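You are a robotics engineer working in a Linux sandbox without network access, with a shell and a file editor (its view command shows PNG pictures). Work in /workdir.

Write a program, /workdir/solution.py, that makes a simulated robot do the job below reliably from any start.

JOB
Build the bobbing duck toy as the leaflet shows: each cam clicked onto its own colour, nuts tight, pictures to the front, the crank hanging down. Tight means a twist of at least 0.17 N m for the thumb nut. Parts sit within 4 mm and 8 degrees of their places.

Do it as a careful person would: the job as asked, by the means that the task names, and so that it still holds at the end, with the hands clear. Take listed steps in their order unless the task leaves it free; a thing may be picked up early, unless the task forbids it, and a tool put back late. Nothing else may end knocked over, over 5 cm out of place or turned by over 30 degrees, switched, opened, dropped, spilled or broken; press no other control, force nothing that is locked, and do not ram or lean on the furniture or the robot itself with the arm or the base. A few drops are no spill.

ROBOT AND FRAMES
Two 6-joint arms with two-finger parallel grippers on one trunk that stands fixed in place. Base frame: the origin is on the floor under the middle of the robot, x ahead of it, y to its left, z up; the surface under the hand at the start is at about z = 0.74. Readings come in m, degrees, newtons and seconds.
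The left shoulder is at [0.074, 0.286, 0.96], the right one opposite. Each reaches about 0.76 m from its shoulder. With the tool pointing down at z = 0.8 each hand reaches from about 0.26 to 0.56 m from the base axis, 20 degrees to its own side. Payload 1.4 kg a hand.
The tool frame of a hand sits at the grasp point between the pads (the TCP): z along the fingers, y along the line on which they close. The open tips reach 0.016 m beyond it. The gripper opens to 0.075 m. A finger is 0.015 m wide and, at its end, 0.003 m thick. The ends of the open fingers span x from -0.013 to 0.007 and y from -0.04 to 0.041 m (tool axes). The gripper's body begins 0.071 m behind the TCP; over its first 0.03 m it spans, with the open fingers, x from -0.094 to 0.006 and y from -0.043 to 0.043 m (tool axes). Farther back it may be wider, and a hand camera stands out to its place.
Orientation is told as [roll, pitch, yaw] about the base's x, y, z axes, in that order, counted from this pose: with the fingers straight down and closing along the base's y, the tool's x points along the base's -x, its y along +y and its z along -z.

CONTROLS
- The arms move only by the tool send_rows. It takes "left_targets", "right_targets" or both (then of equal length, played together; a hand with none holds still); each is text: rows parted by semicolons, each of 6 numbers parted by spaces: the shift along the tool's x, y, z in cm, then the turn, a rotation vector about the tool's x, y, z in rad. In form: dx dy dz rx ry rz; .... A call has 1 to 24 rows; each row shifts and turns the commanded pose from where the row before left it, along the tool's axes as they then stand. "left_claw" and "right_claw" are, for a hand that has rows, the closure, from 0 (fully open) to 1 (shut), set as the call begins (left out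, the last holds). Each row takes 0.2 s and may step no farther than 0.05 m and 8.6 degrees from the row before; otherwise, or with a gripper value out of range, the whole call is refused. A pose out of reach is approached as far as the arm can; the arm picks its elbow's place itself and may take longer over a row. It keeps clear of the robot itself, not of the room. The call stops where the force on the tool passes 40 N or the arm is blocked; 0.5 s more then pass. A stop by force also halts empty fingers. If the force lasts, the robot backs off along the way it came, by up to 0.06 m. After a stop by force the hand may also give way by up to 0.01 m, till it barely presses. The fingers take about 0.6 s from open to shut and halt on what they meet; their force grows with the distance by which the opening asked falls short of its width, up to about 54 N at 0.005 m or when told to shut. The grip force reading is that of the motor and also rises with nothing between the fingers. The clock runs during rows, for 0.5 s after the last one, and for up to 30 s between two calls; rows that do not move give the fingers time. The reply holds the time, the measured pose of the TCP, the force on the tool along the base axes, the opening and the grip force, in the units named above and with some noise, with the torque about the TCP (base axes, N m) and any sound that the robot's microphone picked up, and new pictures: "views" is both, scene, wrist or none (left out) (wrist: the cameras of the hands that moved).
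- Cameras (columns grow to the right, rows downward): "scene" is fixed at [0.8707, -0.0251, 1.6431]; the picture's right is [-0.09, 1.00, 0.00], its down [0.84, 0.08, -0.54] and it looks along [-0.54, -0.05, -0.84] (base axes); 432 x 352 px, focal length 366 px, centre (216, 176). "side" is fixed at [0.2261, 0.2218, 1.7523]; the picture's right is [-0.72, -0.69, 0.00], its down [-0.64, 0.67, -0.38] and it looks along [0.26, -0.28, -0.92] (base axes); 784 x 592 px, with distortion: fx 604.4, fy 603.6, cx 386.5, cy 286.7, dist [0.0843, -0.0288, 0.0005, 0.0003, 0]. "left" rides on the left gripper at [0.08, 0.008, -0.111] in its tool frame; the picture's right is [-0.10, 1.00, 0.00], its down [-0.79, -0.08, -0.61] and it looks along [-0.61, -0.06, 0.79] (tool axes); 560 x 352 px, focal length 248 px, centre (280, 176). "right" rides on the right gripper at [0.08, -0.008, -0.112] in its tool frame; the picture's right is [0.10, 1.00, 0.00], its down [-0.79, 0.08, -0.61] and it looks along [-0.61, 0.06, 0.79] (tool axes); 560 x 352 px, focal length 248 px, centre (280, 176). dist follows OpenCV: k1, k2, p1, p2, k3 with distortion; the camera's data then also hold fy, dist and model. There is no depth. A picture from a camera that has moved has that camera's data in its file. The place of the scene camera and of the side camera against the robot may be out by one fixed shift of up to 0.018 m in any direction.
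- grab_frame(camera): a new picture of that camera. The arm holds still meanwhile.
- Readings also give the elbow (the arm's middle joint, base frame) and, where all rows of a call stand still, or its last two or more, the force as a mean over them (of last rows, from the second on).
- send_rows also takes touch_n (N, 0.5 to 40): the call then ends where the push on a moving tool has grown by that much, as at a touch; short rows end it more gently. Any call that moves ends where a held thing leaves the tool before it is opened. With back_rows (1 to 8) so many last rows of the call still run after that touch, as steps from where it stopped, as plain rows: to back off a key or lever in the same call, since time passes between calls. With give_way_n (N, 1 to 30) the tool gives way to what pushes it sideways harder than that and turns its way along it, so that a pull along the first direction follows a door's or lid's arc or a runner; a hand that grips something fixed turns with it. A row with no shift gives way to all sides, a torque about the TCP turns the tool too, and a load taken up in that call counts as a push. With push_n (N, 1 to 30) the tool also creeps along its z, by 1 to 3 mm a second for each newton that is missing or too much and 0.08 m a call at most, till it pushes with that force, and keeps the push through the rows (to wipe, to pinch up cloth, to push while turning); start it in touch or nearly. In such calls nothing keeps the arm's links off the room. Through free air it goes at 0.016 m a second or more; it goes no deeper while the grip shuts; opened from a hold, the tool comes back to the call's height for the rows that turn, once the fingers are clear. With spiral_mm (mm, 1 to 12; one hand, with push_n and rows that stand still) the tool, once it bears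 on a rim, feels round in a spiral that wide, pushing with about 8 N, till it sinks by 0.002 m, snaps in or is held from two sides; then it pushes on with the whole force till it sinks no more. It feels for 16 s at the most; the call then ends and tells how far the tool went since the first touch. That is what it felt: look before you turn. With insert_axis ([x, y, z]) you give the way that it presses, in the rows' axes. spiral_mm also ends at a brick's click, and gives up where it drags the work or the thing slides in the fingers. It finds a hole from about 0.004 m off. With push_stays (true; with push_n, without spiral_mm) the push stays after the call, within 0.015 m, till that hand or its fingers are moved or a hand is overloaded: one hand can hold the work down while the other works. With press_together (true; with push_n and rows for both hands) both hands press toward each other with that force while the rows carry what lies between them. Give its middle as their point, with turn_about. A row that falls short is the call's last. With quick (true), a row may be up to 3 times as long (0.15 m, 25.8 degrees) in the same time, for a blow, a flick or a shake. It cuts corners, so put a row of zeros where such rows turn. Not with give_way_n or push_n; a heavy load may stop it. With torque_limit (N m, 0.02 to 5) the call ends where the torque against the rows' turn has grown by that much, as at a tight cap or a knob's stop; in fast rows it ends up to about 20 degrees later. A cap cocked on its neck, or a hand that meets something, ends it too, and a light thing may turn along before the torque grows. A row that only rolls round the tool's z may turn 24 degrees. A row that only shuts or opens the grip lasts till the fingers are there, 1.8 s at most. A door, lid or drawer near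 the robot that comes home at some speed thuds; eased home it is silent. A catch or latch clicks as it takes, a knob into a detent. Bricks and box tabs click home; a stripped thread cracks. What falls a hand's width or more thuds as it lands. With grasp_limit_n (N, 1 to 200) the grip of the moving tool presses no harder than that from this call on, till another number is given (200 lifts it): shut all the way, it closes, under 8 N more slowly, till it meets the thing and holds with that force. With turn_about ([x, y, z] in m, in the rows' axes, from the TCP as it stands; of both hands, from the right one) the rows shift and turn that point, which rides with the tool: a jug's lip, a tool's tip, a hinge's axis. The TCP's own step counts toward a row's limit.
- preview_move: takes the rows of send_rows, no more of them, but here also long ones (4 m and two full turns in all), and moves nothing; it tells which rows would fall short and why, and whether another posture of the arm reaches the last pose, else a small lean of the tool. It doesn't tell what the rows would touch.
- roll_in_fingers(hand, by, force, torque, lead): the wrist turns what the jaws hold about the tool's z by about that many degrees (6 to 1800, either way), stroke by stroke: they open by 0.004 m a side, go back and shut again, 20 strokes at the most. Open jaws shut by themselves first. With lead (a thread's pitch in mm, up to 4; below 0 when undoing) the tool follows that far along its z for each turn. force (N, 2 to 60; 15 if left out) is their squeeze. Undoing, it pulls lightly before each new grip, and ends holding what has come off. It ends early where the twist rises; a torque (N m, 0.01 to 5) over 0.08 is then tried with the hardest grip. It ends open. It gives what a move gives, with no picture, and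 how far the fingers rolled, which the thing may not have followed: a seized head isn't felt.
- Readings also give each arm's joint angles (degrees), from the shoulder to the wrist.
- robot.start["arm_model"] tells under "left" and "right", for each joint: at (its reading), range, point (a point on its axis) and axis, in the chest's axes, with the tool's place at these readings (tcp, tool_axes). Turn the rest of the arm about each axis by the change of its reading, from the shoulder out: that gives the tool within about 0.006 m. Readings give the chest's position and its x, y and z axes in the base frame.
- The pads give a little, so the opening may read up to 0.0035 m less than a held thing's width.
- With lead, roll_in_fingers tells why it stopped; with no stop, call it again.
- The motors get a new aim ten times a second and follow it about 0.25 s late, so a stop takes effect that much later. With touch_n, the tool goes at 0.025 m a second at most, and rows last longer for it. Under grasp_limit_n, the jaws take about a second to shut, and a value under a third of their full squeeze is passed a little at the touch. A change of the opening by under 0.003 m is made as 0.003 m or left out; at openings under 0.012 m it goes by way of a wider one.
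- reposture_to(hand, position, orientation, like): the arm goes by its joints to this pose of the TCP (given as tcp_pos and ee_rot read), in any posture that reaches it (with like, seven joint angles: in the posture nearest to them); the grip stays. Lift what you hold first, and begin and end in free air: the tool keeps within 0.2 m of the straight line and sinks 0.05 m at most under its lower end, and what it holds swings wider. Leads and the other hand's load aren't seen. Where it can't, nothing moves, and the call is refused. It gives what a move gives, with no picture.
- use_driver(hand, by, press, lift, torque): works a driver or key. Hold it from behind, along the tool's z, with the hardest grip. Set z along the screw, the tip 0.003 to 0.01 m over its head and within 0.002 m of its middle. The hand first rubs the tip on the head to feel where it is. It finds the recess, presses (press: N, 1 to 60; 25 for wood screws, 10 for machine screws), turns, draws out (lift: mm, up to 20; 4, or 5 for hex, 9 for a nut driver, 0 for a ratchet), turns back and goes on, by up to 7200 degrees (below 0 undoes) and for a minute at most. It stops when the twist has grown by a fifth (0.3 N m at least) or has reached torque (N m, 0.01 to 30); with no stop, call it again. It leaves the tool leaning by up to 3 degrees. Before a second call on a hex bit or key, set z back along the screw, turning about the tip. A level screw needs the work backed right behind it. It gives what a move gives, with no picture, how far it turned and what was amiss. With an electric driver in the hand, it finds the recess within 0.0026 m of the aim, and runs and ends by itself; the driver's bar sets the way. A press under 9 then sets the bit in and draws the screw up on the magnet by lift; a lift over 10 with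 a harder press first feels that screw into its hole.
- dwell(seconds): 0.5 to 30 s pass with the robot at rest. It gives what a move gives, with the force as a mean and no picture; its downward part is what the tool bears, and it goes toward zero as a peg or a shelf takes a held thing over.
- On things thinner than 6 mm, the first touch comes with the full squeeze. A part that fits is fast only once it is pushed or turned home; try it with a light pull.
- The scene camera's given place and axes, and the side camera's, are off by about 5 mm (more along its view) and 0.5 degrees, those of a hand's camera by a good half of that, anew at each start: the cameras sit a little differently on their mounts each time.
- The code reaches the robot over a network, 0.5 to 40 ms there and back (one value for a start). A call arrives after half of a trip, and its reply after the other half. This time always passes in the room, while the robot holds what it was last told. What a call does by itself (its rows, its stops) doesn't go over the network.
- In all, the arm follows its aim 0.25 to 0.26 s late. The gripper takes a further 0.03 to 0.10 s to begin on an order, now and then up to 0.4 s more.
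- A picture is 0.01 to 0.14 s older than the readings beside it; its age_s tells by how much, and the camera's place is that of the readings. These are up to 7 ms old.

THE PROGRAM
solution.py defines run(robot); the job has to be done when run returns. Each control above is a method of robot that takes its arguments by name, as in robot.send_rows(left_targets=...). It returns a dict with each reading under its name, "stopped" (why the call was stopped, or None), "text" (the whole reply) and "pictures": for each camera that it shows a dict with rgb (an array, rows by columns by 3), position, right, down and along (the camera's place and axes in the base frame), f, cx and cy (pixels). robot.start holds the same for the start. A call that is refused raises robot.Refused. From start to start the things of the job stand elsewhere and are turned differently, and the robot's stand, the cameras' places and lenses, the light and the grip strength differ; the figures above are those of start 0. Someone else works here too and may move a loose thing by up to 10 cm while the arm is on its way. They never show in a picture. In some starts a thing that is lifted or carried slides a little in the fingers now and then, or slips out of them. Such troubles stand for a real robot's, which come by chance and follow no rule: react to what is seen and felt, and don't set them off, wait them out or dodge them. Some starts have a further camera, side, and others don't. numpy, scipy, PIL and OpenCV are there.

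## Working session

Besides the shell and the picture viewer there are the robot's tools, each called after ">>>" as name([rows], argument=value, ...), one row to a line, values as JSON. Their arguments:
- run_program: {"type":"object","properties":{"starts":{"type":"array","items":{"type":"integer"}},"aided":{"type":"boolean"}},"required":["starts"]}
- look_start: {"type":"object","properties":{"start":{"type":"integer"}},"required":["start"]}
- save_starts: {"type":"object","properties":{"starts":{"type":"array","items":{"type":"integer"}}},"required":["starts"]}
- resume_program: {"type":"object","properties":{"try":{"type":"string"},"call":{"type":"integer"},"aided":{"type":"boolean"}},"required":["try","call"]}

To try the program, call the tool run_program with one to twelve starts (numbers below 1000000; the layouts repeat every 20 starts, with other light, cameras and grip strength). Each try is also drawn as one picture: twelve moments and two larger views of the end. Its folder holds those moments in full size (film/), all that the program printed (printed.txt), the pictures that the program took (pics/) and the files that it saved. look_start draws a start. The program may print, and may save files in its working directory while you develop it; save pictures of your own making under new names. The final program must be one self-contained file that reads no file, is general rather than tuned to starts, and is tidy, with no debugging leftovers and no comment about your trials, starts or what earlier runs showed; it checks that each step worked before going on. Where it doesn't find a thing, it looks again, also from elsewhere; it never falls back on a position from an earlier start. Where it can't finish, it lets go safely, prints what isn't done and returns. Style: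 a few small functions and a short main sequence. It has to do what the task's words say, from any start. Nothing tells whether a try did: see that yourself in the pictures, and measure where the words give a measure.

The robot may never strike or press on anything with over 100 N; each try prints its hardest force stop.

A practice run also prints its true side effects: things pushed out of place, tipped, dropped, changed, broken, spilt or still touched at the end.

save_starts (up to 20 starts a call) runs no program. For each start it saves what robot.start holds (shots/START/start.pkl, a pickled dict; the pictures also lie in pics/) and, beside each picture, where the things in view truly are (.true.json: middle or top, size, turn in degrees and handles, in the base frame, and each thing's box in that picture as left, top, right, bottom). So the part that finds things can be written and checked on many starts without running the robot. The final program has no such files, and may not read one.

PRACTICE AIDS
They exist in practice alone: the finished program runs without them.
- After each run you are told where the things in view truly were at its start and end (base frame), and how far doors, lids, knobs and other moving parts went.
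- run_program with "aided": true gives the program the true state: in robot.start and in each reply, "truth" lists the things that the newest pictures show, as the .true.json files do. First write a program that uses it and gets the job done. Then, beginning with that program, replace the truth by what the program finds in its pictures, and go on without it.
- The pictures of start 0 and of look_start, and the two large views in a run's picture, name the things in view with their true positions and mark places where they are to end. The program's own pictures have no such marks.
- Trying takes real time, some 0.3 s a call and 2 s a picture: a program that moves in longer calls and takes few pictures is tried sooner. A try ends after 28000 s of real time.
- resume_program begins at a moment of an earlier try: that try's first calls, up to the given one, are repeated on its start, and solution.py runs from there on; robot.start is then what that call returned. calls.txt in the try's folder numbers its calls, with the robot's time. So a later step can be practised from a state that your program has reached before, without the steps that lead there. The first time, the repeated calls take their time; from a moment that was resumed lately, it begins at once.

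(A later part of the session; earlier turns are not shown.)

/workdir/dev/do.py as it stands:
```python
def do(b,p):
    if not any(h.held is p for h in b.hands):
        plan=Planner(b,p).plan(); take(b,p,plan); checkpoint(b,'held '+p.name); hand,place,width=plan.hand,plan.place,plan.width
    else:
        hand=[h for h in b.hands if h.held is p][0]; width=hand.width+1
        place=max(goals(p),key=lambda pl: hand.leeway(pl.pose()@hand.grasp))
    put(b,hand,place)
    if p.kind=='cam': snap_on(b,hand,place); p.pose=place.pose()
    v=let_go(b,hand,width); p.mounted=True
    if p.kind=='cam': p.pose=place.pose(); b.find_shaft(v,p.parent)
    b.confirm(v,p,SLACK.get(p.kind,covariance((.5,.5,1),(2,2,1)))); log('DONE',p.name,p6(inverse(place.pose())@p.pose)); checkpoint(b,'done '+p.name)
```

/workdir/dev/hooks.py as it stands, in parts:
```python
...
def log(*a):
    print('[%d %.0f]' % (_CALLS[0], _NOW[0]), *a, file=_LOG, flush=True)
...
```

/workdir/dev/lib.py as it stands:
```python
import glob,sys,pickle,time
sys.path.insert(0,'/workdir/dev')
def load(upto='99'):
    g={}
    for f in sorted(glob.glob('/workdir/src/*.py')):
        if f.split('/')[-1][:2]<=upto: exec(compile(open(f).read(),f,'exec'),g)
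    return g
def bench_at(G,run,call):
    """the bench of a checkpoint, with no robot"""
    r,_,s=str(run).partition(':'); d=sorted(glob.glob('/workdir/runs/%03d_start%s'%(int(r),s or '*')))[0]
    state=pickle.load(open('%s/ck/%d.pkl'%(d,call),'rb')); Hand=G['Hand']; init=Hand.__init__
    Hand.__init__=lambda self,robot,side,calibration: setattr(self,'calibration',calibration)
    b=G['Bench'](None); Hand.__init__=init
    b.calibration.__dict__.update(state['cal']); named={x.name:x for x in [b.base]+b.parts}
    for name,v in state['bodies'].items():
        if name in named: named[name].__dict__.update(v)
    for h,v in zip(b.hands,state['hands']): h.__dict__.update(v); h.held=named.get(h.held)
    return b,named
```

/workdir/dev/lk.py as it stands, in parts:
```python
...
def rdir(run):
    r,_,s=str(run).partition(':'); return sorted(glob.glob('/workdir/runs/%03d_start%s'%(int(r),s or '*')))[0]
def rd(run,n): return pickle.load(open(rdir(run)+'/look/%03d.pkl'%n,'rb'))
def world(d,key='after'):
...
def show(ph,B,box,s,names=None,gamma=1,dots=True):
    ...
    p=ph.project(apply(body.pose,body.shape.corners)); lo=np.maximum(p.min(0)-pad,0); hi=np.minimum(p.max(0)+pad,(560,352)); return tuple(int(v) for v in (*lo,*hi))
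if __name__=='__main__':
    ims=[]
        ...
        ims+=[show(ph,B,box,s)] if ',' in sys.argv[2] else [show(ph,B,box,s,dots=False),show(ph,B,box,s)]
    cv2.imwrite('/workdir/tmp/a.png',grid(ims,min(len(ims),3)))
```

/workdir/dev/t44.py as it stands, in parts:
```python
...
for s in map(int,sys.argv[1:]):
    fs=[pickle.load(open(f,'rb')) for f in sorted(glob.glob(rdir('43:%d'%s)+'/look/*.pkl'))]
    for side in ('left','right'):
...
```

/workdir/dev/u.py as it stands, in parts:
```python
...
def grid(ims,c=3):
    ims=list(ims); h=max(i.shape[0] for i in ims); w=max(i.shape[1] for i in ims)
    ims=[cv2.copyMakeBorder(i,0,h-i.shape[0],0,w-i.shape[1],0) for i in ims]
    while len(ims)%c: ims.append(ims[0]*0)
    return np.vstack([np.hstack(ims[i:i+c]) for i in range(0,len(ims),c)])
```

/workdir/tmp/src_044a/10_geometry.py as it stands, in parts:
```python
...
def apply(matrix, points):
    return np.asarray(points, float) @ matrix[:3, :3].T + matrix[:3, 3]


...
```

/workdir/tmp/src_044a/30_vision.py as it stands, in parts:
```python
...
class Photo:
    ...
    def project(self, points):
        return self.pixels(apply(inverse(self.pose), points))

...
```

```bash
cd /workdir; python3 dev/sm.py 44 | cut -c1-200; grep -h "DROP\|duck_offset" runs/044_*/log.txt | cut -c1-100
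```

```text
== 044_start60 rchee1 lchee1 cshaf1 bcam1 gcam4 rcam1 pdeck1 
  [224] !the left nut slipped out of the fingers p0 lnut1 
  [401] !the right nut slipped out of the fingers p0 rnut1 twave1 nwave1 
  [615] !the red cam's rod slipped out of the fingers p0 
  [622] !the red cam's rod is not where it was p0 + + + 
  [662] NOT HOME red cam's rod (-146.3 -320.2 -72.8 | 89.9 0.3 0.1) p1 rrod1 <thud> 
  [703] !the green cam's rod slipped out of the fingers p0 
  [749] !the green cam's rod was not found p0 + + + 
  [906] !the green cam's rod was missed p0 
  [952] !the green cam's rod was not found p0 + <thud> 
  [1013] !the blue cam's rod slipped out of the fingers p0 
  [1058] !the blue cam's rod was not found p0 + 
  [1124] !the blue cam's rod is not where it was p0 
  [1128] !no way was found to carry the blue cam's rod p0 + + + 
  [1141] !the red cam's duck slipped out of the fingers p0 rduck1 
  t=2620 END real 2920 cpu 570
== 044_start61 rchee1 lchee1 cshaf1 bcam1 gcam5 rcam2 pdeck1 
  [263] !the left nut is not where it was p0 lnut1 rnut1 
  [327] !the red cam's rod slipped out of the fingers p0 
  [360] !the red cam's rod is not where it was p0 
  [382] !no way was found to carry the red cam's rod p0 + + + + + <thud> 
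  [395] !the green cam's rod slipped out of the fingers p0 
  [415] !the green cam's rod is not where it was p0 
  [429] !no way was found to carry the green cam's rod p0 + + + + + <thud> 
  [444] !the blue cam's rod slipped out of the fingers p0 
  [471] NOT HOME blue cam's rod (-143.8 -174.1 -62.3 | -0.3 -127.3 -127.0) p1 brod1 
  [509] !the blue cam's duck slipped out of the fingers p0 
  [511] !no way was found to carry the blue cam's duck p0 + + + + + + 
  t=1117 END real 2397 cpu 1181
== 044_start62 rchee1 lchee1 cshaf1 <thud> 
  [103] !the blue cam slipped out of the fingers p0 
  [105] !no way was found to carry the blue cam p0 + + + + + + 
  [121] !the green cam slipped out of the fingers p0 
  [128] !the green cam lies otherwise than it seemed to p0 
  [147] NOT HOME green cam (48.2 -262.1 -49.6 | 89.9 -0.1 -0.1) p0 
  [172] NOT HOME green cam (47.9 -264.1 -42.1 | 0.1 0.0 150.9) p0 gcam1 <thud> 
  [212] !the red cam slipped out of the fingers p0 
  [214] !no way was found to carry the red cam p0 + + + + + + pdeck1 lnut1 rnut1 rrod2 grod1 brod1 
  [402] !the red cam's duck slipped out of the fingers p0 
  [413] !the red cam's duck lies otherwise than it seemed to p0 
  [428] !the red cam's duck has slid in the fingers p0 
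  [451] NOT HOME red cam's duck (-9.3 11.9 -2.5 | 4.1 -3.1 2.7) p1 
  [454] !the red cam's duck is not where it was p0 
  [596] NOT HOME red cam's duck (0.6 -13.3 1.9 | -6.1 0.1 -1.4) p15 
  [721] !the red cam's duck does not go in p17 + <stop@842> 
  [851] !the green cam's duck is not where it was p0 <thud> 
  [866] !the green cam's duck slipped out of the fingers p0 
  [893] NOT HOME green cam's duck (-6.2 -347.0 -136.4 | 0.1 -0.2 -0.3) p1 gduck1 <thud> 
  [933] !the blue cam's duck slipped out of the fingers p0 
  [969] NOT HOME blue cam's duck (-3.3 3.1 -0.4 | -4.1 -4.0 0.2) p1 
  [1169] NOT HOME blue cam's duck (-4.3 4.6 -2.2 | -0.5 -2.3 -0.2) p8 
  [1201] NOT HOME blue cam's duck (-3.7 3.4 -0.4 | -4.4 -4.5 -0.2) p1 
  [1235] NOT HOME blue cam's duck (-3.5 4.2 -2.5 | -0.0 -1.3 1.3) p1 
  [1282] NOT HOME blue cam's duck (-2.8 4.2 -2.6 | -0.1 -1.6 1.0) p1 
  [1319] NOT HOME blue cam's duck (-3.6 4.5 -2.3 | -0.4 -2.4 1.0) p1 
  [1324] !the blue cam's duck lies otherwise than it seemed to p0 
  t=2252 END real 3940 cpu 1210
== 044_start63 rchee1 lchee1 cshaf1 
  [96] !the blue cam slipped out of the fingers p0 
  [123] NOT HOME blue cam (56.7 -224.8 -49.3 | 90.1 0.2 0.1) p0 
  [149] NOT HOME blue cam (55.1 -221.1 -33.8 | -0.1 -0.0 -177.6) p0 bcam1 
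  [189] !the green cam slipped out of the fingers p0 
  [219] NOT HOME green cam (122.1 0.8 -49.7 | 90.0 1.0 0.8) p0 
  [252] NOT HOME green cam (-87.7 -264.4 -41.6 | -0.2 -0.0 -150.4) p0 gcam5 
  [318] !the red cam slipped out of the fingers p0 
  [344] NOT HOME red cam (43.6 -383.6 -49.6 | 90.0 -0.1 -0.4) p0 
  [367] NOT HOME red cam (122.2 -45.4 -46.0 | -0.1 -0.1 -179.4) p0 rcam1 pdeck1 
  [436] !the left nut slipped out of the fingers p0 
  [443] !the left nut lies otherwise than it seemed to p0 lnut1 
  [486] !the right nut slipped out of the fingers p0 rnut3 twave1 nwave1 
  [592] !the red cam's rod slipped out of the fingers p0 
  [599] !the red cam's rod is not where it was p0 
  [633] NOT HOME red cam's rod lost p1 
  [678] !the red cam's rod was not found p0 + + + + 
  [877] !the green cam's rod slipped out of the fingers p0 
  [884] !the green cam's rod is not where it was p0 + + + grod1 
  [946] !the blue cam's rod slipped out of the fingers p0 
  [954] !the blue cam's rod is not where it was p0 + 
  [994] NOT HOME blue cam's rod (-119.8 -169.8 -63.0 | 90.0 -0.3 -0.6) p1 brod1 
  t=2325 END real 2575 cpu 665
== 044_start65 rchee1 lchee1 cshaf1 bcam1 gcam1 rcam3 pdeck1 
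  [235] !the left nut slipped out of the fingers p0 lnut1 
  [271] !the right nut slipped out of the fingers p0 rnut1 twave1 nwave1 <thud> 
  [361] !the red cam's rod slipped out of the fingers p0 
  [386] NOT HOME red cam's rod (-122.7 -348.9 -73.1 | 89.9 0.1 -0.1) p1 rrod1 
  [423] !the green cam's rod slipped out of the fingers p0 
  [436] !the green cam's rod is not where it was p0 
  [462] NOT HOME green cam's rod (-120.8 -304.7 -65.0 | 89.9 0.1 -0.1) p1 grod1 <thud> 
  [506] !the blue cam's rod slipped out of the fingers p0 
  [508] !no way was found to carry the blue cam's rod p0 + + + + + + 
  [522] !the red cam's duck slipped out of the fingers p0 rduck1 
  [564] !the green cam's duck slipped out of the fingers p0 
  [571] !the green cam's duck is not where it was p0 
  [574] !no way was found to carry the green cam's duck p0 + + + + + 
  t=1241 END real 2091 cpu 755
== 044_start67 <thud> 
  [26] !the right cheek slipped out of the fingers p0 
  [61] !no way was found to carry the right cheek p0 + + + + + + 
  t=195 END real 254 cpu 96
[222 401] DROP left nut (-50.9 -171.0 95.0 | 5.1 -10.6 -76.7)
[399 725] DROP right nut (-99.2 -209.7 45.3 | 0.5 0.0 -143.5)
[613 1118] DROP red cam's rod (115.5 -160.0 55.1 | -0.2 -0.7 90.5)
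[701 1345] DROP green cam's rod (34.2 -40.6 146.7 | 0.2 -0.0 90.9)
[1011 2165] DROP blue cam's rod (56.7 -114.8 125.0 | 0.1 -0.1 90.5)
[1139 2554] DROP red cam's duck (19.3 -142.1 115.4 | -2.5 0.7 -61.4)
[1178 2614] duck_offset -> red cam's duck [ 2.6 -1. ]
[325 556] DROP red cam's rod (89.5 -103.5 75.3 | -4.2 1.6 -52.6)
[393 777] DROP green cam's rod (57.6 -81.6 108.4 | -2.5 0.6 -27.5)
[442 951] DROP blue cam's rod (62.8 -136.2 113.2 | -1.2 0.3 -31.4)
[507 1074] DROP blue cam's duck (5.4 -115.8 134.4 | 0.5 -0.1 -10.1)
[101 185] DROP blue cam (31.9 -129.1 128.5 | -1.3 -5.4 0.5)
[119 255] DROP green cam (-2.0 -80.8 143.9 | -0.0 -3.9 -64.4)
[210 477] DROP red cam (59.0 -104.0 119.5 | -3.7 -4.8 1.0)
[400 814] DROP red cam's duck (40.7 -218.6 82.4 | -2.6 0.2 0.7)
[864 1478] DROP green cam's duck (-45.8 -76.6 130.5 | 0.9 0.2 -0.4)
[931 1603] DROP blue cam's duck (1.3 -96.9 148.2 | 0.2 0.6 -0.0)
[1327 2246] duck_offset -> green cam's duck [ 2.4 -0.7]
[94 206] DROP blue cam (-45.7 -282.9 67.5 | 61.9 -3.6 -96.8)
[187 404] DROP green cam (15.2 -36.1 125.4 | -1.1 -6.2 0.3)
[316 673] DROP red cam (76.4 -245.2 63.2 | -3.2 -1.6 -0.2)
[434 926] DROP left nut (1.6 -126.5 112.8 | 6.7 -0.8 11.8)
[484 1050] DROP right nut (-101.1 -172.0 66.5 | -1.9 -0.8 173.9)
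[590 1223] DROP red cam's rod (107.0 -138.9 64.8 | -2.1 0.8 0.2)
[875 1987] DROP green cam's rod (109.6 -150.4 86.1 | 0.8 0.1 90.1)
[944 2175] DROP blue cam's rod (105.5 -217.9 74.5 | 1.0 0.8 30.8)
[233 431] DROP left nut (-70.4 -280.1 50.0 | -0.1 1.1 -105.9)
[269 509] DROP right nut (-43.1 -161.6 91.2 | -0.3 0.1 -149.8)
[359 684] DROP red cam's rod (92.7 -87.3 91.3 | -0.2 0.7 36.6)
[421 792] DROP green cam's rod (112.0 -174.8 75.5 | 1.4 0.0 26.1)
[504 950] DROP blue cam's rod (22.8 -69.3 147.6 | 0.4 -1.5 0.1)
[520 1015] DROP red cam's duck (55.3 -187.4 92.6 | -1.6 0.2 0.6)
[562 1085] DROP green cam's duck (-8.4 -159.4 89.8 | -0.4 -0.0 0.8)
[577 1158] duck_offset -> red cam's duck [-3.2 -0.6]
[597 1198] duck_offset -> red cam's duck [-4.3 -0.6]
[614 1236] duck_offset -> red cam's duck [-2.5 -0.5]
[24 67] DROP right cheek (78.8 -24.2 116.3 | -29.0 8.5 -41.5)
```

```bash
cd /workdir; f(){ awk -v a=$2 -v b=$3 -F'[][ ]' '$2>=a && $2<=b' runs/044_start$1/log.txt | grep -v "LOOK\|PRINT\|CHECKPOINT\|search.*none" | cut -c1-135 | head -${4:-12}; echo; }; f 62 101 106 4; f 62 210 215 4; f 61 507 512 4; f 65 504 509 4; f 65 562 575; f 63 590 640 30; f 67 24 62 5
```

```text
[101 185] DROP blue cam (31.9 -129.1 128.5 | -1.3 -5.4 0.5)
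[102 186] SOUND ['heard: thud']
[103 187] TROUBLE the blue cam slipped out of the fingers
[105 193]    search blue cam (95.4 -188.4 20.5 | 0.0 0.0 1.0) least 0.65 1.1s

[210 477] DROP red cam (59.0 -104.0 119.5 | -3.7 -4.8 1.0)
[211 478] SOUND ['heard: thud']
[212 480] TROUBLE the red cam slipped out of the fingers
[214 485]    search red cam (180.0 -61.6 2.0 | 84.5 36.8 36.7) least 0.65 0.9s

[507 1074] DROP blue cam's duck (5.4 -115.8 134.4 | 0.5 -0.1 -10.1)
[509 1076] TROUBLE the blue cam's duck slipped out of the fingers
[511 1082]    search blue cam's duck (24.8 -142.2 27.3 | 155.0 -24.8 -4.7) least 0.65 1.9s
[511 1082] TROUBLE no way was found to carry the blue cam's duck

[504 950] DROP blue cam's rod (22.8 -69.3 147.6 | 0.4 -1.5 0.1)
[505 951] SOUND ['heard: thud']
[506 952] TROUBLE the blue cam's rod slipped out of the fingers
[508 957]    search blue cam's rod (74.2 -49.3 5.0 | 79.3 50.5 50.6) least 0.65 0.8s

[562 1085] DROP green cam's duck (-8.4 -159.4 89.8 | -0.4 -0.0 0.8)
[564 1087] TROUBLE the green cam's duck slipped out of the fingers
[568 1098]    search green cam's duck (-1.7 -158.8 0.0 | 0.0 0.0 -0.2) least 0.65 2.7s
[568 1098] take green cam's duck right w17 lean 30 leeway 27
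[571 1107]    fit green cam's duck NO 0.58/71 (0.0 0.0 0.0 | 0.0 0.0 0.0) s0
[571 1107]    fit green cam's duck NO 0.49/88 (0.0 0.0 0.0 | 0.0 0.0 0.0) s0
[571 1107] TROUBLE the green cam's duck is not where it was
[574 1118]    search green cam's duck (-0.1 -146.1 27.3 | 156.9 -3.7 -0.7) least 0.65 1.2s
[574 1118] TROUBLE no way was found to carry the green cam's duck
[574 1118] TROUBLE no way was found to carry the green cam's duck
[574 1118] TROUBLE no way was found to carry the green cam's duck
[574 1118] TROUBLE no way was found to carry the green cam's duck

[590 1223] DROP red cam's rod (107.0 -138.9 64.8 | -2.1 0.8 0.2)
[592 1226] TROUBLE the red cam's rod slipped out of the fingers
[596 1237]    search red cam's rod (104.8 -147.3 6.0 | 29.3 110.5 110.6) least 0.65 2.5s
[596 1237] take red cam's rod right w10 lean 15 leeway 11
[599 1254]    fit red cam's rod NO 0.58/71 (0.0 0.0 0.0 | 0.0 0.0 0.0) s0
[599 1254]    fit red cam's rod NO 0.60/65 (0.0 0.0 0.0 | 0.0 0.0 0.0) s0
[599 1254] TROUBLE the red cam's rod is not where it was
[603 1273]    search red cam's rod (107.7 -142.3 5.0 | 28.5 111.2 111.2) least 0.65 3.5s
[603 1273] take red cam's rod right w10 lean 15 leeway 10
[606 1291]    fit red cam's rod NO 0.56/65 (0.0 0.0 0.0 | 0.0 0.0 0.0) s0
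[606 1291]    fit red cam's rod ok 0.63/65 (0.0 0.6 0.3 | -0.0 -0.2 2.5) s0
[609 1298]    fit red cam's rod NO 0.60/65 (0.0 0.0 0.0 | 0.0 0.0 0.0) s0
[609 1298]    fit red cam's rod ok 0.61/64 (-0.3 -0.2 0.1 | 1.0 -0.5 1.6) s0
[615 1312] take -> width 8.8/8.8 grasp off (1.5 0.0 -0.6 | 0.0 0.5 0.0)
[615 1312] put red cam's rod -> mat (-118.0 -290.0 5.0 | 0.0 127.3 127.3)
[617 1318]    fit red cam's rod NO 0.45/28 (0.0 0.0 0.0 | 0.0 0.0 0.0) s0
[617 1318]    fit red cam's rod NO 0.55/28 (0.0 0.0 0.0 | 0.0 0.0 0.0) s0
[619 1321]    fit red cam's rod NO 0.45/28 (0.0 0.0 0.0 | 0.0 0.0 0.0) s0
[619 1321]    fit red cam's rod NO 0.52/28 (0.0 0.0 0.0 | 0.0 0.0 0.0) s0
[621 1324] slide_in [0. 0.] from (0.3 2.6 -0.2 | -0.1 -0.0 0.1)
[623 1326]    press 4 ((0, 0, 0),) (0.8 -0.8 -0.5 | 0.3 -0.1 0.2) -> (0.9 -0.9 -0.5 | 0.3 -0.0 0.2) [1.4, 0.0, 2.6]
[623 1326] slide_in -> True (0.9 -0.9 -0.5 | 0.3 -0.0 0.2)
[627 1330]    fit red cam's rod NO 0.48/77 (0.0 0.0 0.0 | 0.0 0.0 0.0) s0
[627 1330]    fit red cam's rod NO 0.55/79 (0.0 0.0 0.0 | 0.0 0.0 0.0) s0
[629 1337]    fit red cam's rod NO 0.34/124 (0.0 0.0 0.0 | 0.0 0.0 0.0) s0
[629 1337]    fit red cam's rod NO 0.33/124 (0.0 0.0 0.0 | 0.0 0.0 0.0) s0
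[631 1342]    fit red cam's rod NO 0.30/124 (0.0 0.0 0.0 | 0.0 0.0 0.0) s0
[631 1342]    fit red cam's rod NO 0.41/121 (0.0 0.0 0.0 | 0.0 0.0 0.0) s0
[633 1349]    fit red cam's rod NO 0.32/125 (0.0 0.0 0.0 | 0.0 0.0 0.0) s0
[633 1349]    fit red cam's rod NO 0.45/91 (0.0 0.0 0.0 | 0.0 0.0 0.0) s0

[24 67] DROP right cheek (78.8 -24.2 116.3 | -29.0 8.5 -41.5)
[25 68] SOUND ['heard: thud']
[26 70] TROUBLE the right cheek slipped out of the fingers
[61 162]    search right cheek (125.6 -55.9 5.5 | 53.0 -90.3 -90.4) least 0.65 1.0s
[61 162] TROUBLE no way was found to carry the right cheek
```

```bash
cd /workdir/dev; cat > dv.py <<'EOF'
"""dv.py RUN:START:CALL:PART ... : crop round a part in the last look up to that call"""
from lk import *
def look_at(run,call):
    fs=sorted(glob.glob(rdir(run)+'/look/*.pkl')); best=None
    for l in open(rdir(run)+'/log.txt'):
        if ' LOOK ' in l and int(l[1:].split()[0])<=call: best=int(l.split(' LOOK ')[1].split()[0])
    return rd(run,best)
if __name__=='__main__':
    ims=[]
    for a in sys.argv[1:]:
        r,s,c,nm=a.split(':'); d=look_at(r+':'+s,int(c)); ph,B=world(d)
        if nm in B: u,v=ph.project(apply(B[nm].pose,B[nm].middle))
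        else: u,v=ph.project(np.array(eval(nm),float))
        h=70; u=int(np.clip(u,h,560-h)); v=int(np.clip(v,h,352-h)); im=show(ph,B,(u-h,v-h,u+h,v+h),2.2,[nm]); cv2.putText(im,'%s:%s n%d'%(s,c,d['n']),(3,14),0,.45,(255,255,255),1); ims.append(im)
    cv2.imwrite('/workdir/tmp/a.png',grid(ims,4))
EOF
python3 dv.py "44:62:105:blue cam" "44:62:214:red cam" "44:61:511:blue cam's duck" "44:65:508:blue cam's rod" "44:65:574:green cam's duck" "44:63:603:red cam's rod" "44:63:609:red cam's rod" "44:67:61:right cheek"
```

```text
(no output)
```

View /workdir/tmp/a.png

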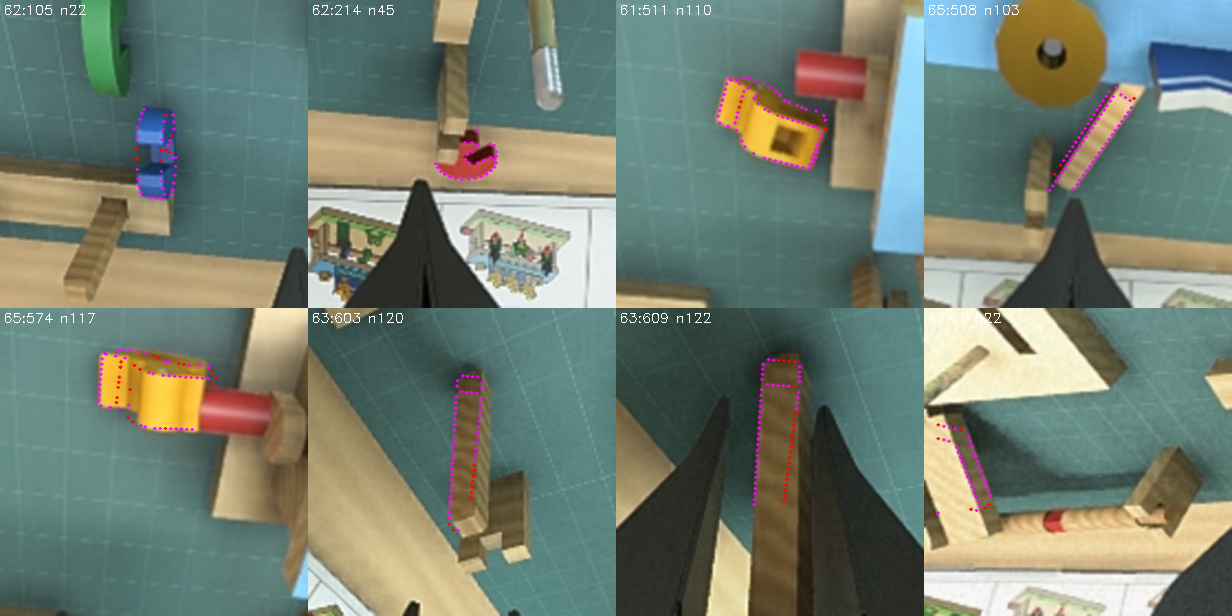

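```bash
cd /workdir/dev; tail -8 ../runs/044_start62/log.txt | cut -c1-150; grep -n "duck_offset" -B3 ../runs/044_start65/log.txt | cut -c1-130; python3 dv.py "44:62:1327:green cam's duck" "44:60:1178:red cam's duck" "44:65:577:red cam's duck" "44:65:614:red cam's duck"
```

```text
[1324 2232]    search blue cam's duck (0.6 -45.7 124.0 | 0.2 -0.1 -0.6) least 0.93 2.9s
[1324 2232] TROUBLE the blue cam's duck lies otherwise than it seemed to
[1324 2232] PRINT Trying again: the blue cam's duck lies otherwise than it seemed to.
[1324 2232] PRINT FAILED blue cam's duck
[1327 2246] LOOK 236 r (-0.3 0.7 -0.4 | 0.2 0.2 0.2) 0.95/287 0.97/339 0.75/4 base(-0.1 1.4 -0.0 | -0.0 -0.0 0.0) 
[1327 2246]    fit green cam's duck ok 0.93/77 (2.0 -0.7 0.0 | 0.9 3.0 0.2) s2
[1327 2246] duck_offset -> green cam's duck [ 2.4 -0.7]
[1328 2252] END real 3940 cpu 1210
552-[574 1118] PRINT FAILED green cam's duck
553-[577 1158] LOOK 118 r (-0.5 -0.9 -0.6 | -0.1 0.3 -0.0) 0.94/288 0.98/395 0.80/5 base(-0.8 0.3 -0.0 | 0.0 -0.0 0.2) 
554-[577 1158]    fit red cam's duck ok 0.84/90 (-2.3 -0.5 -0.2 | 0.6 -3.1 0.2) s2
555:[577 1158] duck_offset -> red cam's duck [-3.2 -0.6]
--
559-[585 1176]    fit red cam's duck ok 0.72/97 (-2.1 -0.5 0.3 | 0.3 -2.9 -0.5) s2
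560-[597 1198] LOOK 121 r (0.1 0.0 0.2 | 0.0 0.0 0.0) 0.94/281 0.98/378 1.00/3 base(-0.6 -0.5 -0.0 | 0.0 -0.0 0.2) 
561-[597 1198]    fit red cam's duck ok 0.84/90 (-3.1 -0.5 -0.2 | 0.6 -4.3 -0.1) s2
562:[597 1198] duck_offset -> red cam's duck [-4.3 -0.6]
--
566-[604 1215]    fit red cam's duck ok 0.75/97 (-2.8 -0.5 0.1 | 0.5 -3.9 -0.5) s2
567-[614 1236] LOOK 124 r (0.1 0.1 -0.0 | 0.0 0.0 0.0) 0.95/282 0.98/384 1.00/3  
568-[614 1236]    fit red cam's duck ok 0.85/90 (-1.8 -0.4 -0.1 | 0.4 -2.4 -0.2) s1
569:[614 1236] duck_offset -> red cam's duck [-2.5 -0.5]
```

View /workdir/tmp/a.png

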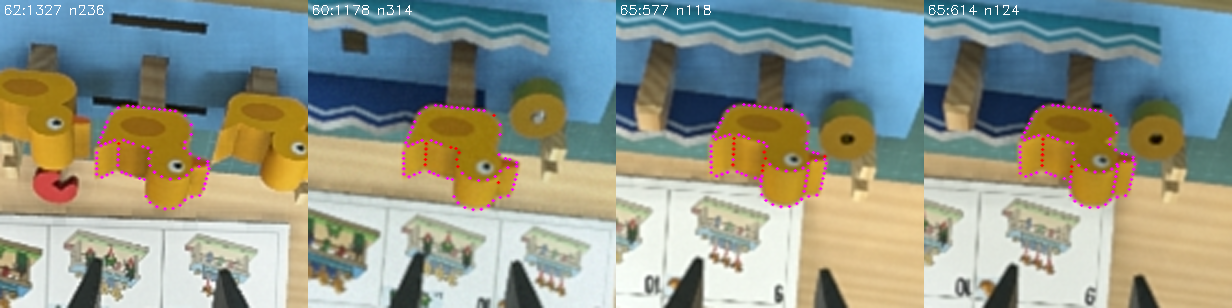

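```bash
cd /workdir; ls; wc -l src/*; ls runs | tail -20; cat build.py
```

```text
build.py
dev
exp
pics
runs
shots
solution.py
src
start0
tmp
    16 src/00_head.py
   132 src/10_geometry.py
   215 src/20_model.py
   103 src/30_vision.py
   104 src/31_edges.py
   162 src/32_fit.py
   144 src/35_search.py
   104 src/40_kinematics.py
   223 src/45_hand.py
    58 src/50_planning.py
   287 src/60_bench.py
   156 src/65_plans.py
   153 src/70_handling.py
   154 src/75_fastening.py
   147 src/90_main.py
  2158 total
039_start27
040_start27
041_start27
042_start27
043_start40
043_start41
043_start42
043_start43
043_start44
043_start47
043_start48
043_start49
043_start50
043_start55
044_start60
044_start61
044_start62
044_start63
044_start65
044_start67
"""build.py [dev [experiment.py]] -> solution.py"""
import glob,sys
text='\n\n'.join(open(f).read().strip('\n')+'\n' for f in sorted(glob.glob('/workdir/src/*.py')))
if len(sys.argv)>1:
    text+='\n\n'+open('/workdir/dev/hooks.py').read()
    if len(sys.argv)>2 and 'do(' in open(sys.argv[2]).read(): text+='\n\n'+open('/workdir/dev/do.py').read()
    if len(sys.argv)>2: text+='\n\n'+open(sys.argv[2]).read()
compile(text,'solution.py','exec')
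open('/workdir/solution.py','w').write(text)
print(len(text.split('\n')),'lines')
```

```bash
cd /workdir; cat src/00_head.py src/10_geometry.py src/20_model.py
```

```text
"""Builds the bobbing duck toy.

Lengths are in millimetres and poses are 4 x 4 matrices. The kit frame has its
origin on the mat under the middle of the toy, x away from the robot, y to the
left and z up.
"""
import contextlib
import functools
import itertools

import cv2
import numpy as np
from scipy.linalg import block_diag
from scipy.optimize import lsq_linear
from scipy.spatial import ConvexHull, cKDTree
from scipy.spatial.transform import Rotation
# ------------------------------------------------------------------ geometry

X, Y, Z = np.eye(3)
inverse = np.linalg.inv


def pose(position=(0, 0, 0), rotation=np.eye(3)):
    matrix = np.eye(4)
    matrix[:3, :3], matrix[:3, 3] = rotation, position
    return matrix


def turn(axis, degrees):
    return Rotation.from_rotvec(np.multiply(axis, np.radians(degrees))).as_matrix()


def rotvec(rotation):
    return Rotation.from_matrix(rotation[:3, :3]).as_rotvec()


def apply(matrix, points):
    return np.asarray(points, float) @ matrix[:3, :3].T + matrix[:3, 3]


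def nudged(matrix, step):
    """The pose after a shift and a turn (six numbers) along its own axes."""
    return matrix @ pose(step[:3], Rotation.from_rotvec(step[3:]).as_matrix())


def difference(start, end):
    """The six numbers that nudge one pose into another."""
    relative = inverse(start) @ end
    return np.r_[relative[:3, 3], rotvec(relative)]


def shifted(matrix, shift):
    return pose(shift) @ matrix


def tilted(point, degrees):
    return pose(point, turn(Y, degrees)) @ pose(np.negative(point))


def rectangle(u, v, width, height):
    return [(u + a * width / 2, v + b * height / 2) for a, b in ((-1, -1), (1, -1), (1, 1), (-1, 1))]


def arc(u, v, radii, first, last, count):
    angles = np.radians(np.linspace(first, last, count))
    return [tuple(point) for point in np.c_[np.cos(angles), np.sin(angles)] * radii + (u, v)]


def circle(u, v, radius, sides=20):
    return arc(u, v, radius, 0, 360, sides + 1)[:-1]


def mirrored(half):
    """An outline from its half with positive first coordinates."""
    return list(half) + [(-u, v) for u, v in half[::-1] if u > 1e-6]


def wound(outline, sense):
    outline = np.array(outline, float)
    u, v = outline.T
    return outline if sense * (u @ np.roll(v, -1) - v @ np.roll(u, -1)) > 0 else outline[::-1]


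class Shape:
    """A body made of lofts: corners, flat faces and the edges between them."""

    def __init__(self):
        self.corners = np.zeros((0, 3))
        self.edges = np.zeros((0, 4), int)
        self.normals = np.zeros((0, 3))
        self.loops, self.paints = [], []

    def add_face(self, loops, normal, paint):
        self.loops.append(loops)
        self.normals = np.vstack([self.normals, normal / np.linalg.norm(normal)])
        self.paints.append(paint)
        return len(self.loops) - 1

    def add_walls(self, rings, caps, paint):
        """Joins rings of as many corners each, from one cap to the other."""
        count = len(rings[0])
        numbers = len(self.corners) + np.arange(count * len(rings)).reshape(-1, count)
        self.corners = np.vstack([self.corners, *rings])
        self.loops[caps[0]].append(numbers[0])
        self.loops[caps[1]].append(numbers[-1])
        below = np.full(count, caps[0])
        for lower, upper in zip(numbers, numbers[1:]):
            loops = np.c_[lower, np.roll(lower, -1), np.roll(upper, -1), upper]
            a, b, c, d = self.corners[loops.T]
            walls = np.array([self.add_face([loop], normal, paint) for loop, normal in zip(loops, np.cross(c - a, d - b))])
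            self.edges = np.r_[self.edges, np.c_[loops[:, :2], walls, below], np.c_[loops[:, 1:3], walls, np.roll(walls, -1)]]
            below = walls
        self.edges = np.r_[self.edges, np.c_[loops[:, 2:], below, np.full(count, caps[1])]]

    def loft(self, axes, sections, paint, holes=(), ends=None):
        """Adds outlines that are drawn in two axes, each at its level along the third."""
        frame = np.eye(3)[["xyz".index(name) for name in axes]]
        caps = [self.add_face([], sign * frame[2], end) for sign, end in zip((-1, 1), ends or (paint, paint))]

        def ring(level, outline, sense):
            return np.c_[wound(outline, sense * np.linalg.det(frame)), np.full(len(outline), level)] @ frame

        self.add_walls([ring(level, outline, 1) for level, outline in sections], caps, paint)
        for hole in holes:
            self.add_walls([ring(sections[end][0], hole, -1) for end in (0, -1)], caps, "hole")
        return self

    def prism(self, axes, outline, low, high, paint, holes=(), ends=None):
        return self.loft(axes, [(low, outline), (high, outline)], paint, holes, ends)

    def box(self, x, y, length_x, length_y, low, high, paint, holes=(), ends=None):
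        return self.prism("xyz", rectangle(x, y, length_x, length_y), low, high, paint, holes, ends)

    def cloud(self, spacing):
        """Points all over the four-cornered faces."""
        points = [self.corners]
        for loop in (loops[0] for loops in self.loops if len(loops[0]) == 4):
            a, b, c, d = self.corners[loop]
            lengths = np.linalg.norm([[b - a, c - d], [d - a, c - b]], axis=2).max(1)
            s, t = (grid.reshape(-1, 1) for grid in np.meshgrid(*(np.linspace(0, 1, int(n / spacing) + 2) for n in lengths)))
            points.append((a + (b - a) * s) * (1 - t) + (d + (c - d) * s) * t)
        points = np.concatenate(points)
        return points[np.unique(np.round(points / spacing * 2), axis=0, return_index=True)[1]]


@functools.lru_cache(maxsize=None)
def cloud_of(shape):
    return shape.cloud(4)
# ----------------------------------------------------------------- the things

MAT_HEIGHT, TABLE_TOP = 749.0, -3
MAT_X, MAT_Y = (-180, 160), (-380, 380)
GRID_LINES = np.array([((x, MAT_Y[0], 0), (x, MAT_Y[1], 0)) for x in range(-170, 160, 20)]
                      + [((MAT_X[0], y, 0), (MAT_X[1], y, 0)) for y in range(-370, 380, 20)], float).swapaxes(0, 1)
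STUDS = ((16, 80), (16, -80))
SEATS = {"red": 45, "green": 0, "blue": -45}
CAMS = {"red": ((17.9, 17.9), 6.0, 14.4), "green": ((22.0, 15.9), 0.0, 12.3), "blue": ((18.9, 18.9), -5.0, 15.5)}
BASE_TOP, AXLE, DECK_BOTTOM, DECK_TOP, STUD_TOP = 18.0, 54.0, 88.0, 104.0, 118.0
RACK_TOP, TAB, ROD_LENGTH, SOCKET, THREAD, NUT_WIDTH = 15.0, 13.0, 78.0, 12.5, 6.0, 25.0
CARDS = ("wave", "bulrush", "frog")
QUARTER = pose(rotation=turn(Z, 90))
FINGER_SECTIONS = ((-71, -90, 3, 24.5), (-60, -89, 3, 24.5), (-49.8, -65.2, 2, 23.8), (-40, -48, 1.5, 20),
                   (-26, -42.5, 1.9, 14.05), (-10.4, -28.3, 0.9, 7.45), (3, -16.5, 0.1, 5.05), (16, -4.4, 0.1, 2.65))
FULL_OPENING, PAD = 75.1, np.array([0.0, 0.0, 9.0])


def finger_shape(side):
    return Shape().loft("xyz", [(z, [(x, side * y) for x, y in ((heel, inner), (6.1, inner), (6.1, outer), (heel, outer))])
                                for z, heel, inner, outer in FINGER_SECTIONS], "finger")


FINGERS = {side: finger_shape(side) for side in (1, -1)}
PALM = Shape().box(-44, 0, 100, 86, -101, -71, "finger").box(-44, 0, 60, 60, -150, -101, "finger")
WRIST = Shape().box(-44, 0, 90, 90, -260, -150, "finger").box(28, 0, 84, 24, -130, -118, "finger")
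WRIST.box(89, 0, 38, 48, -140, -101, "finger")


SHELF_FRONT, SHELF_TOP = 160.0, 895.0


def shelf_shape():
    """The robot's own stand, in the base frame."""
    shape = Shape().box(0, 0, 2 * SHELF_FRONT, 1100, 0, SHELF_TOP, "finger")
    for y in (300, -300):
        shape.prism("xyz", circle(60, y, 65), 895, 1030, "finger")
    return shape


def racks_shape():
    shape = Shape().box(125, 270, 26, 190, 0, RACK_TOP, "wood").box(125, -270, 26, 170, 0, RACK_TOP, "wood")
    for x in (-80, -10, 55):
        shape.box(x, 270, 22, 190, 0, RACK_TOP, "wood")
    fork = np.add(mirrored([(16, 0), (16, 46), (5.4, 46), (5.4, 35)]), (120, 0))
    for y in (115, -85):
        shape.prism("xzy", fork, y - 4.5, y + 4.5, "wood")
    return shape


def base_shape():
    shape = Shape().box(5, 0, 80, 250, 0, BASE_TOP, "wood", [rectangle(0, y, 41, 9.3) for y in (100, -100)])
    slots = [rectangle(-48, y, 4.5, length) for y, length in ((0, 23), (72, 14), (-72, 14))]
    shape.box(-48.5, 0, 27, 250, 0, BASE_TOP, "wood", slots, ("wood", "grass"))
    for stud in STUDS:
        shape.prism("xyz", circle(*stud, 2.9, 12), BASE_TOP, STUD_TOP, "steel")
    return shape


def cheek_shape():
    half = [(20, -TAB), (20, 0), (29, 0), (29, 70), (8.3, 70), (5.35, 66), (5.35, 31)]
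    return Shape().prism("xzy", mirrored(half), -4.5, 4.5, "wood")


def shaft_shape():
    shape = Shape()
    for low, high in ((-94.7, -50.6), (-39.4, -5.6), (5.6, 39.4), (50.6, 94.7)):
        shape.prism("xzy", circle(0, 0, 6.9), low, high, "wood")
    for colour, y in SEATS.items():
        shape.prism("xzy", rectangle(0, 0, 10, 10), y - 5.6, y + 5.6, colour)
    shape.prism("xzy", circle(0, 0, 5), 94.7, 110, "wood").prism("xzy", circle(0, 0, 5), -110, -94.7, "wood")
    shape.prism("xzy", arc(0, 0, 7.9, 0, 180, 9) + arc(0, -22, 7.9, 180, 360, 9), -117, -110, "wood")
    return shape.prism("xzy", circle(0, -22, 6.7), -141, -117, "red")


def cam_shape(colour):
    radii, middle, foot = CAMS[colour]
    rim = arc(0, middle, radii, -np.degrees(np.arcsin(foot / radii[1])), 90, 12)
    slot = [(5.25, 5.1), (5.25, middle - foot + 2), (6.5, middle - foot)]
    return Shape().prism("xzy", mirrored(slot + rim), -5, 5, colour)


def deck_shape():
    holes = [circle(*stud, 3.65, 12) for stud in STUDS] + [rectangle(0, y, 11, 11) for y in SEATS.values()]
    holes += [rectangle(19, 0, 4.6, 51.2), rectangle(-19, 0, 4.6, 37.3)]
    return Shape().box(0, 0, 58, 224, 0, DECK_TOP - DECK_BOTTOM, "wood", holes, ("wood", "pond"))


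def nut_shape():
    shape = Shape().prism("xyz", circle(0, 0, 6.5, 12), 0, 4, "olive", [circle(0, 0, 3.1, 12)], ("brass", "brass"))
    return shape.prism("xyz", circle(0, 0, 12.85, 12), 4, 14, "olive", [circle(0, 0, 3.1, 12)], ("brass", "brass"))


def card_shape(half, tab, paint):
    outline = mirrored([(tab / 2, -TAB), (tab / 2, 0)] + half)
    return Shape().prism("yzx", outline, -2, 2, "card", ends=(paint, "card"))


def wave_shape(length, height, teeth, tab, paint):
    crest = [(length / 2 * (1 - i / teeth), height - 5 * (i % 2)) for i in range(teeth + 1)]
    return card_shape([(length / 2, 0)] + crest, tab, paint)


def frog_shape():
    half = [(20, 0), (22.8, 3.5), (20.5, 6.5), (15.5, 7.8), (16.6, 13), (15.8, 19), (13, 24)]
    return card_shape(half + arc(8, 27.3, 5.3, -10, 160, 6) + [(0, 28.3)], 22, "leaf")


def bulrush_shape():
    side = [(13, 0), (15, 32), (11.3, 32), (12.6, 41)] + arc(10, 48.5, (3.9, 9), -30, 210, 7) + [(7, 41), (5.7, 32)]
    return card_shape(side + [(2.9, 32), (2.9, 55)] + arc(0, 62.5, (3.9, 9), -20, 90, 4), 13, "reed")


def rod_shape():
    return Shape().box(0, 0, 10, 10, 0, ROD_LENGTH, "oak")


def duck_shape():
    breast = [(11, 0), (14.5, 3.5), (15.8, 8.5), (14.7, 13), (11.5, 16.5), (14.3, 18.8), (16, 21.4)]
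    head = [(20.5, 22), (22.5, 23.6), (20.5, 25.2)] + arc(8.3, 24.4, 8.2, 10, 215, 10)
    back = [(-4, 18.8), (-11, 16.3), (-18.6, 21.7), (-15.3, 6.5), (-13.8, 3), (-11, 0)]
    return Shape().prism("yzx", breast + head + back, -8.5, 8.5, "yellow")


class Body:
    """A thing in the room; its pose is None as long as it has not been found."""

    def __init__(self, name, shape, place=None):
        self.name, self.shape, self.pose, self.goal = name, shape, place, np.eye(4)


class Part(Body):
    """A part of the toy: what it sits on, its place on the base, how far it slides in, and where it can be held.

    A grip is a point, a closing direction and a width. A makeshift grip only serves to stand the part up.
    """

    def __init__(self, name, shape, parent, goal, depth, grips, turns=1, rack=None, makeshift=()):
        super().__init__(name, shape, rack)
        self.kind, self.middle = name.split()[-1], cloud_of(shape).mean(0)
        self.parent, self.goal, self.depth, self.rack = parent, pose(goal), depth, rack
        self.grips, self.makeshift = grips, list(makeshift)
        self.symmetries = [pose(rotation=turn(Z, 360 * i / turns)) for i in range(turns)]
        self.mounted, self.last_seen, self.vain_tries = False, None, []
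        self.turned, self.tight = 0.0, False

    def lose(self, grasp=None):
        """Forgets where the part is, and notes the way in which a hand has come at it in vain."""
        self.vain_tries += [] if grasp is None else [self.pose @ grasp]
        self.last_seen, self.pose, self.mounted = self.pose[:3, 3], None, False

    def is_loose(self):
        return self.rack is None or self.pose[2, 2] < 0.9

    def home(self):
        """Where the part rests once it is put in its place: a nut at the start of its thread."""
        return self.parent.pose @ self.homes()[0] @ pose(THREAD * Z * (self.kind == "nut"))

    def is_home(self):
        """Whether the part sits in its place, where the shaft and the nuts may turn."""
        misses = np.array([difference(self.home(), self.pose @ symmetry) for symmetry in self.symmetries])
        misses[:, 4:] *= (self.kind != "shaft", self.kind != "nut")
        return ((np.linalg.norm(misses[:, :3], axis=1) < 3.8) & (np.degrees(np.linalg.norm(misses[:, 3:], axis=1)) < 7)).any()

    def homes(self):
        """The poses that are right for the part, on what it sits on."""
        return [inverse(self.parent.goal) @ self.goal @ symmetry for symmetry in self.symmetries]


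def frame_parts(base):
    cheek_grips = [((0, 0, z), X, 58) for z in (58, 45)] + [((x, 0, 58), Y, 9) for x in (17, -17)] + [((0, 3, 58), X, 58)]
    cheeks = [Part(f"{side} cheek", cheek_shape(), base, (0, 100 * sign, BASE_TOP), TAB, cheek_grips, 2,
                   pose((125, 270 + 50 * sign, RACK_TOP)) @ QUARTER, [((0, 3, z), X, 58) for z in (32, 8)])
              for side, sign in (("right", -1), ("left", 1))]
    shaft_grips = [((0, y, 0), turn(Y, lean) @ X, 13.8) for lean in (0, -15, 15, -30, -45) for y in (-22, 22)]
    shaft = Part("crank shaft", shaft_shape(), base, (0, 0, AXLE), 39, shaft_grips, 1, pose((120, 15, 40)))
    cams = []
    for colour, y in reversed(SEATS.items()):
        radii, middle, foot = CAMS[colour]
        grips = [((0, side, middle), X, 2 * radii[0]) for side in (0, 3, -3)]
        askew = [((0, 3 * side, middle), way, 2 * np.hypot(*(radii * way[::2])))
                 for side in (1, -1) for way in (turn(Y, 35) @ X, turn(Y, -35) @ X)]
        cams.append(Part(f"{colour} cam", cam_shape(colour), shaft, (0, y, AXLE), 5 + foot - middle, grips, 2, makeshift=askew))
    deck_grips = [((lean / 20, 0, 10 + lean / 2), turn(Y, lean) @ X, 58 + lean / 9) for lean in (0, 3, 6, 9)]
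    deck = Part("pond deck", deck_shape(), base, (0, 0, DECK_BOTTOM), STUD_TOP - DECK_BOTTOM, deck_grips, 1, pose((-135, 0, 0)))
    nut_grips = [((0, 0, 10), turn(Z, 15 + 30 * i) @ X, NUT_WIDTH) for i in range(6)]
    nuts = [Part(f"{side} nut", nut_shape(), base, (*stud, DECK_TOP), STUD_TOP - DECK_TOP, nut_grips, 12,
                 makeshift=[((0, 0, 6), way, width) for _, way, width in nut_grips])
            for side, stud in zip(("left", "right"), STUDS)]
    return [*cheeks, shaft, *cams, deck, *nuts], deck


def scenery_parts(base, deck):
    waves = [Part(f"{paint} wave", wave_shape(length, height, teeth, tab, paint), deck, (x, 0, DECK_TOP), TAB,
                  [((0, 0, height - 7), X, 4)], 1, pose((rack, 290, RACK_TOP)))
             for paint, x, rack, length, height, teeth, tab in (("teal", -19, -10, 150, 19, 7, 36), ("navy", 19, 55, 112, 30, 5, 50))]
    rods, ducks = [], []
    for (colour, y), rack in zip(SEATS.items(), (-210, -270, -330)):
        foot = AXLE + CAMS[colour][1] + CAMS[colour][0][1]
        grips = [((0, y, ROD_LENGTH - 12), axis, 10) for y, axis in ((0, X), (0, Y), (3, X))]
        rods.append(Part(f"{colour} cam's rod", rod_shape(), deck, (0, y, foot), DECK_TOP - foot, grips, 4, pose((125, rack, 1)),
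                         [((0, 3, z), X, 10) for z in (39, 12)]))
        ducks.append(Part(f"{colour} cam's duck", duck_shape(), rods[-1], (0, y, foot + ROD_LENGTH - SOCKET), SOCKET,
                          [((0, 0, 12), X, 17)], makeshift=[((x, 2, 22.6), turn(X, 2.6) @ Y, 41) for x in (2, -2)]))
    rushes = [Part(f"{side} bulrush", bulrush_shape(), base, (-48, 72 * sign, BASE_TOP), TAB, [((0, 0, 63), X, 4)], 1,
                   pose((-80, 270 + 65 * sign, RACK_TOP))) for side, sign in (("right", -1), ("left", 1))]
    grips = [((0, y, z), X, 4) for y, z in ((0, 24), (8, 28), (-8, 28))]
    frog = Part("card frog", frog_shape(), base, (-48, 0, BASE_TOP), TAB, grips, 1, pose((-80, 270, RACK_TOP)))
    return [*waves, *rods, *ducks, *rushes, frog]


def kit_parts(base):
    """The parts in the order of the leaflet."""
    frame, deck = frame_parts(base)
    return frame + scenery_parts(base, deck)
```

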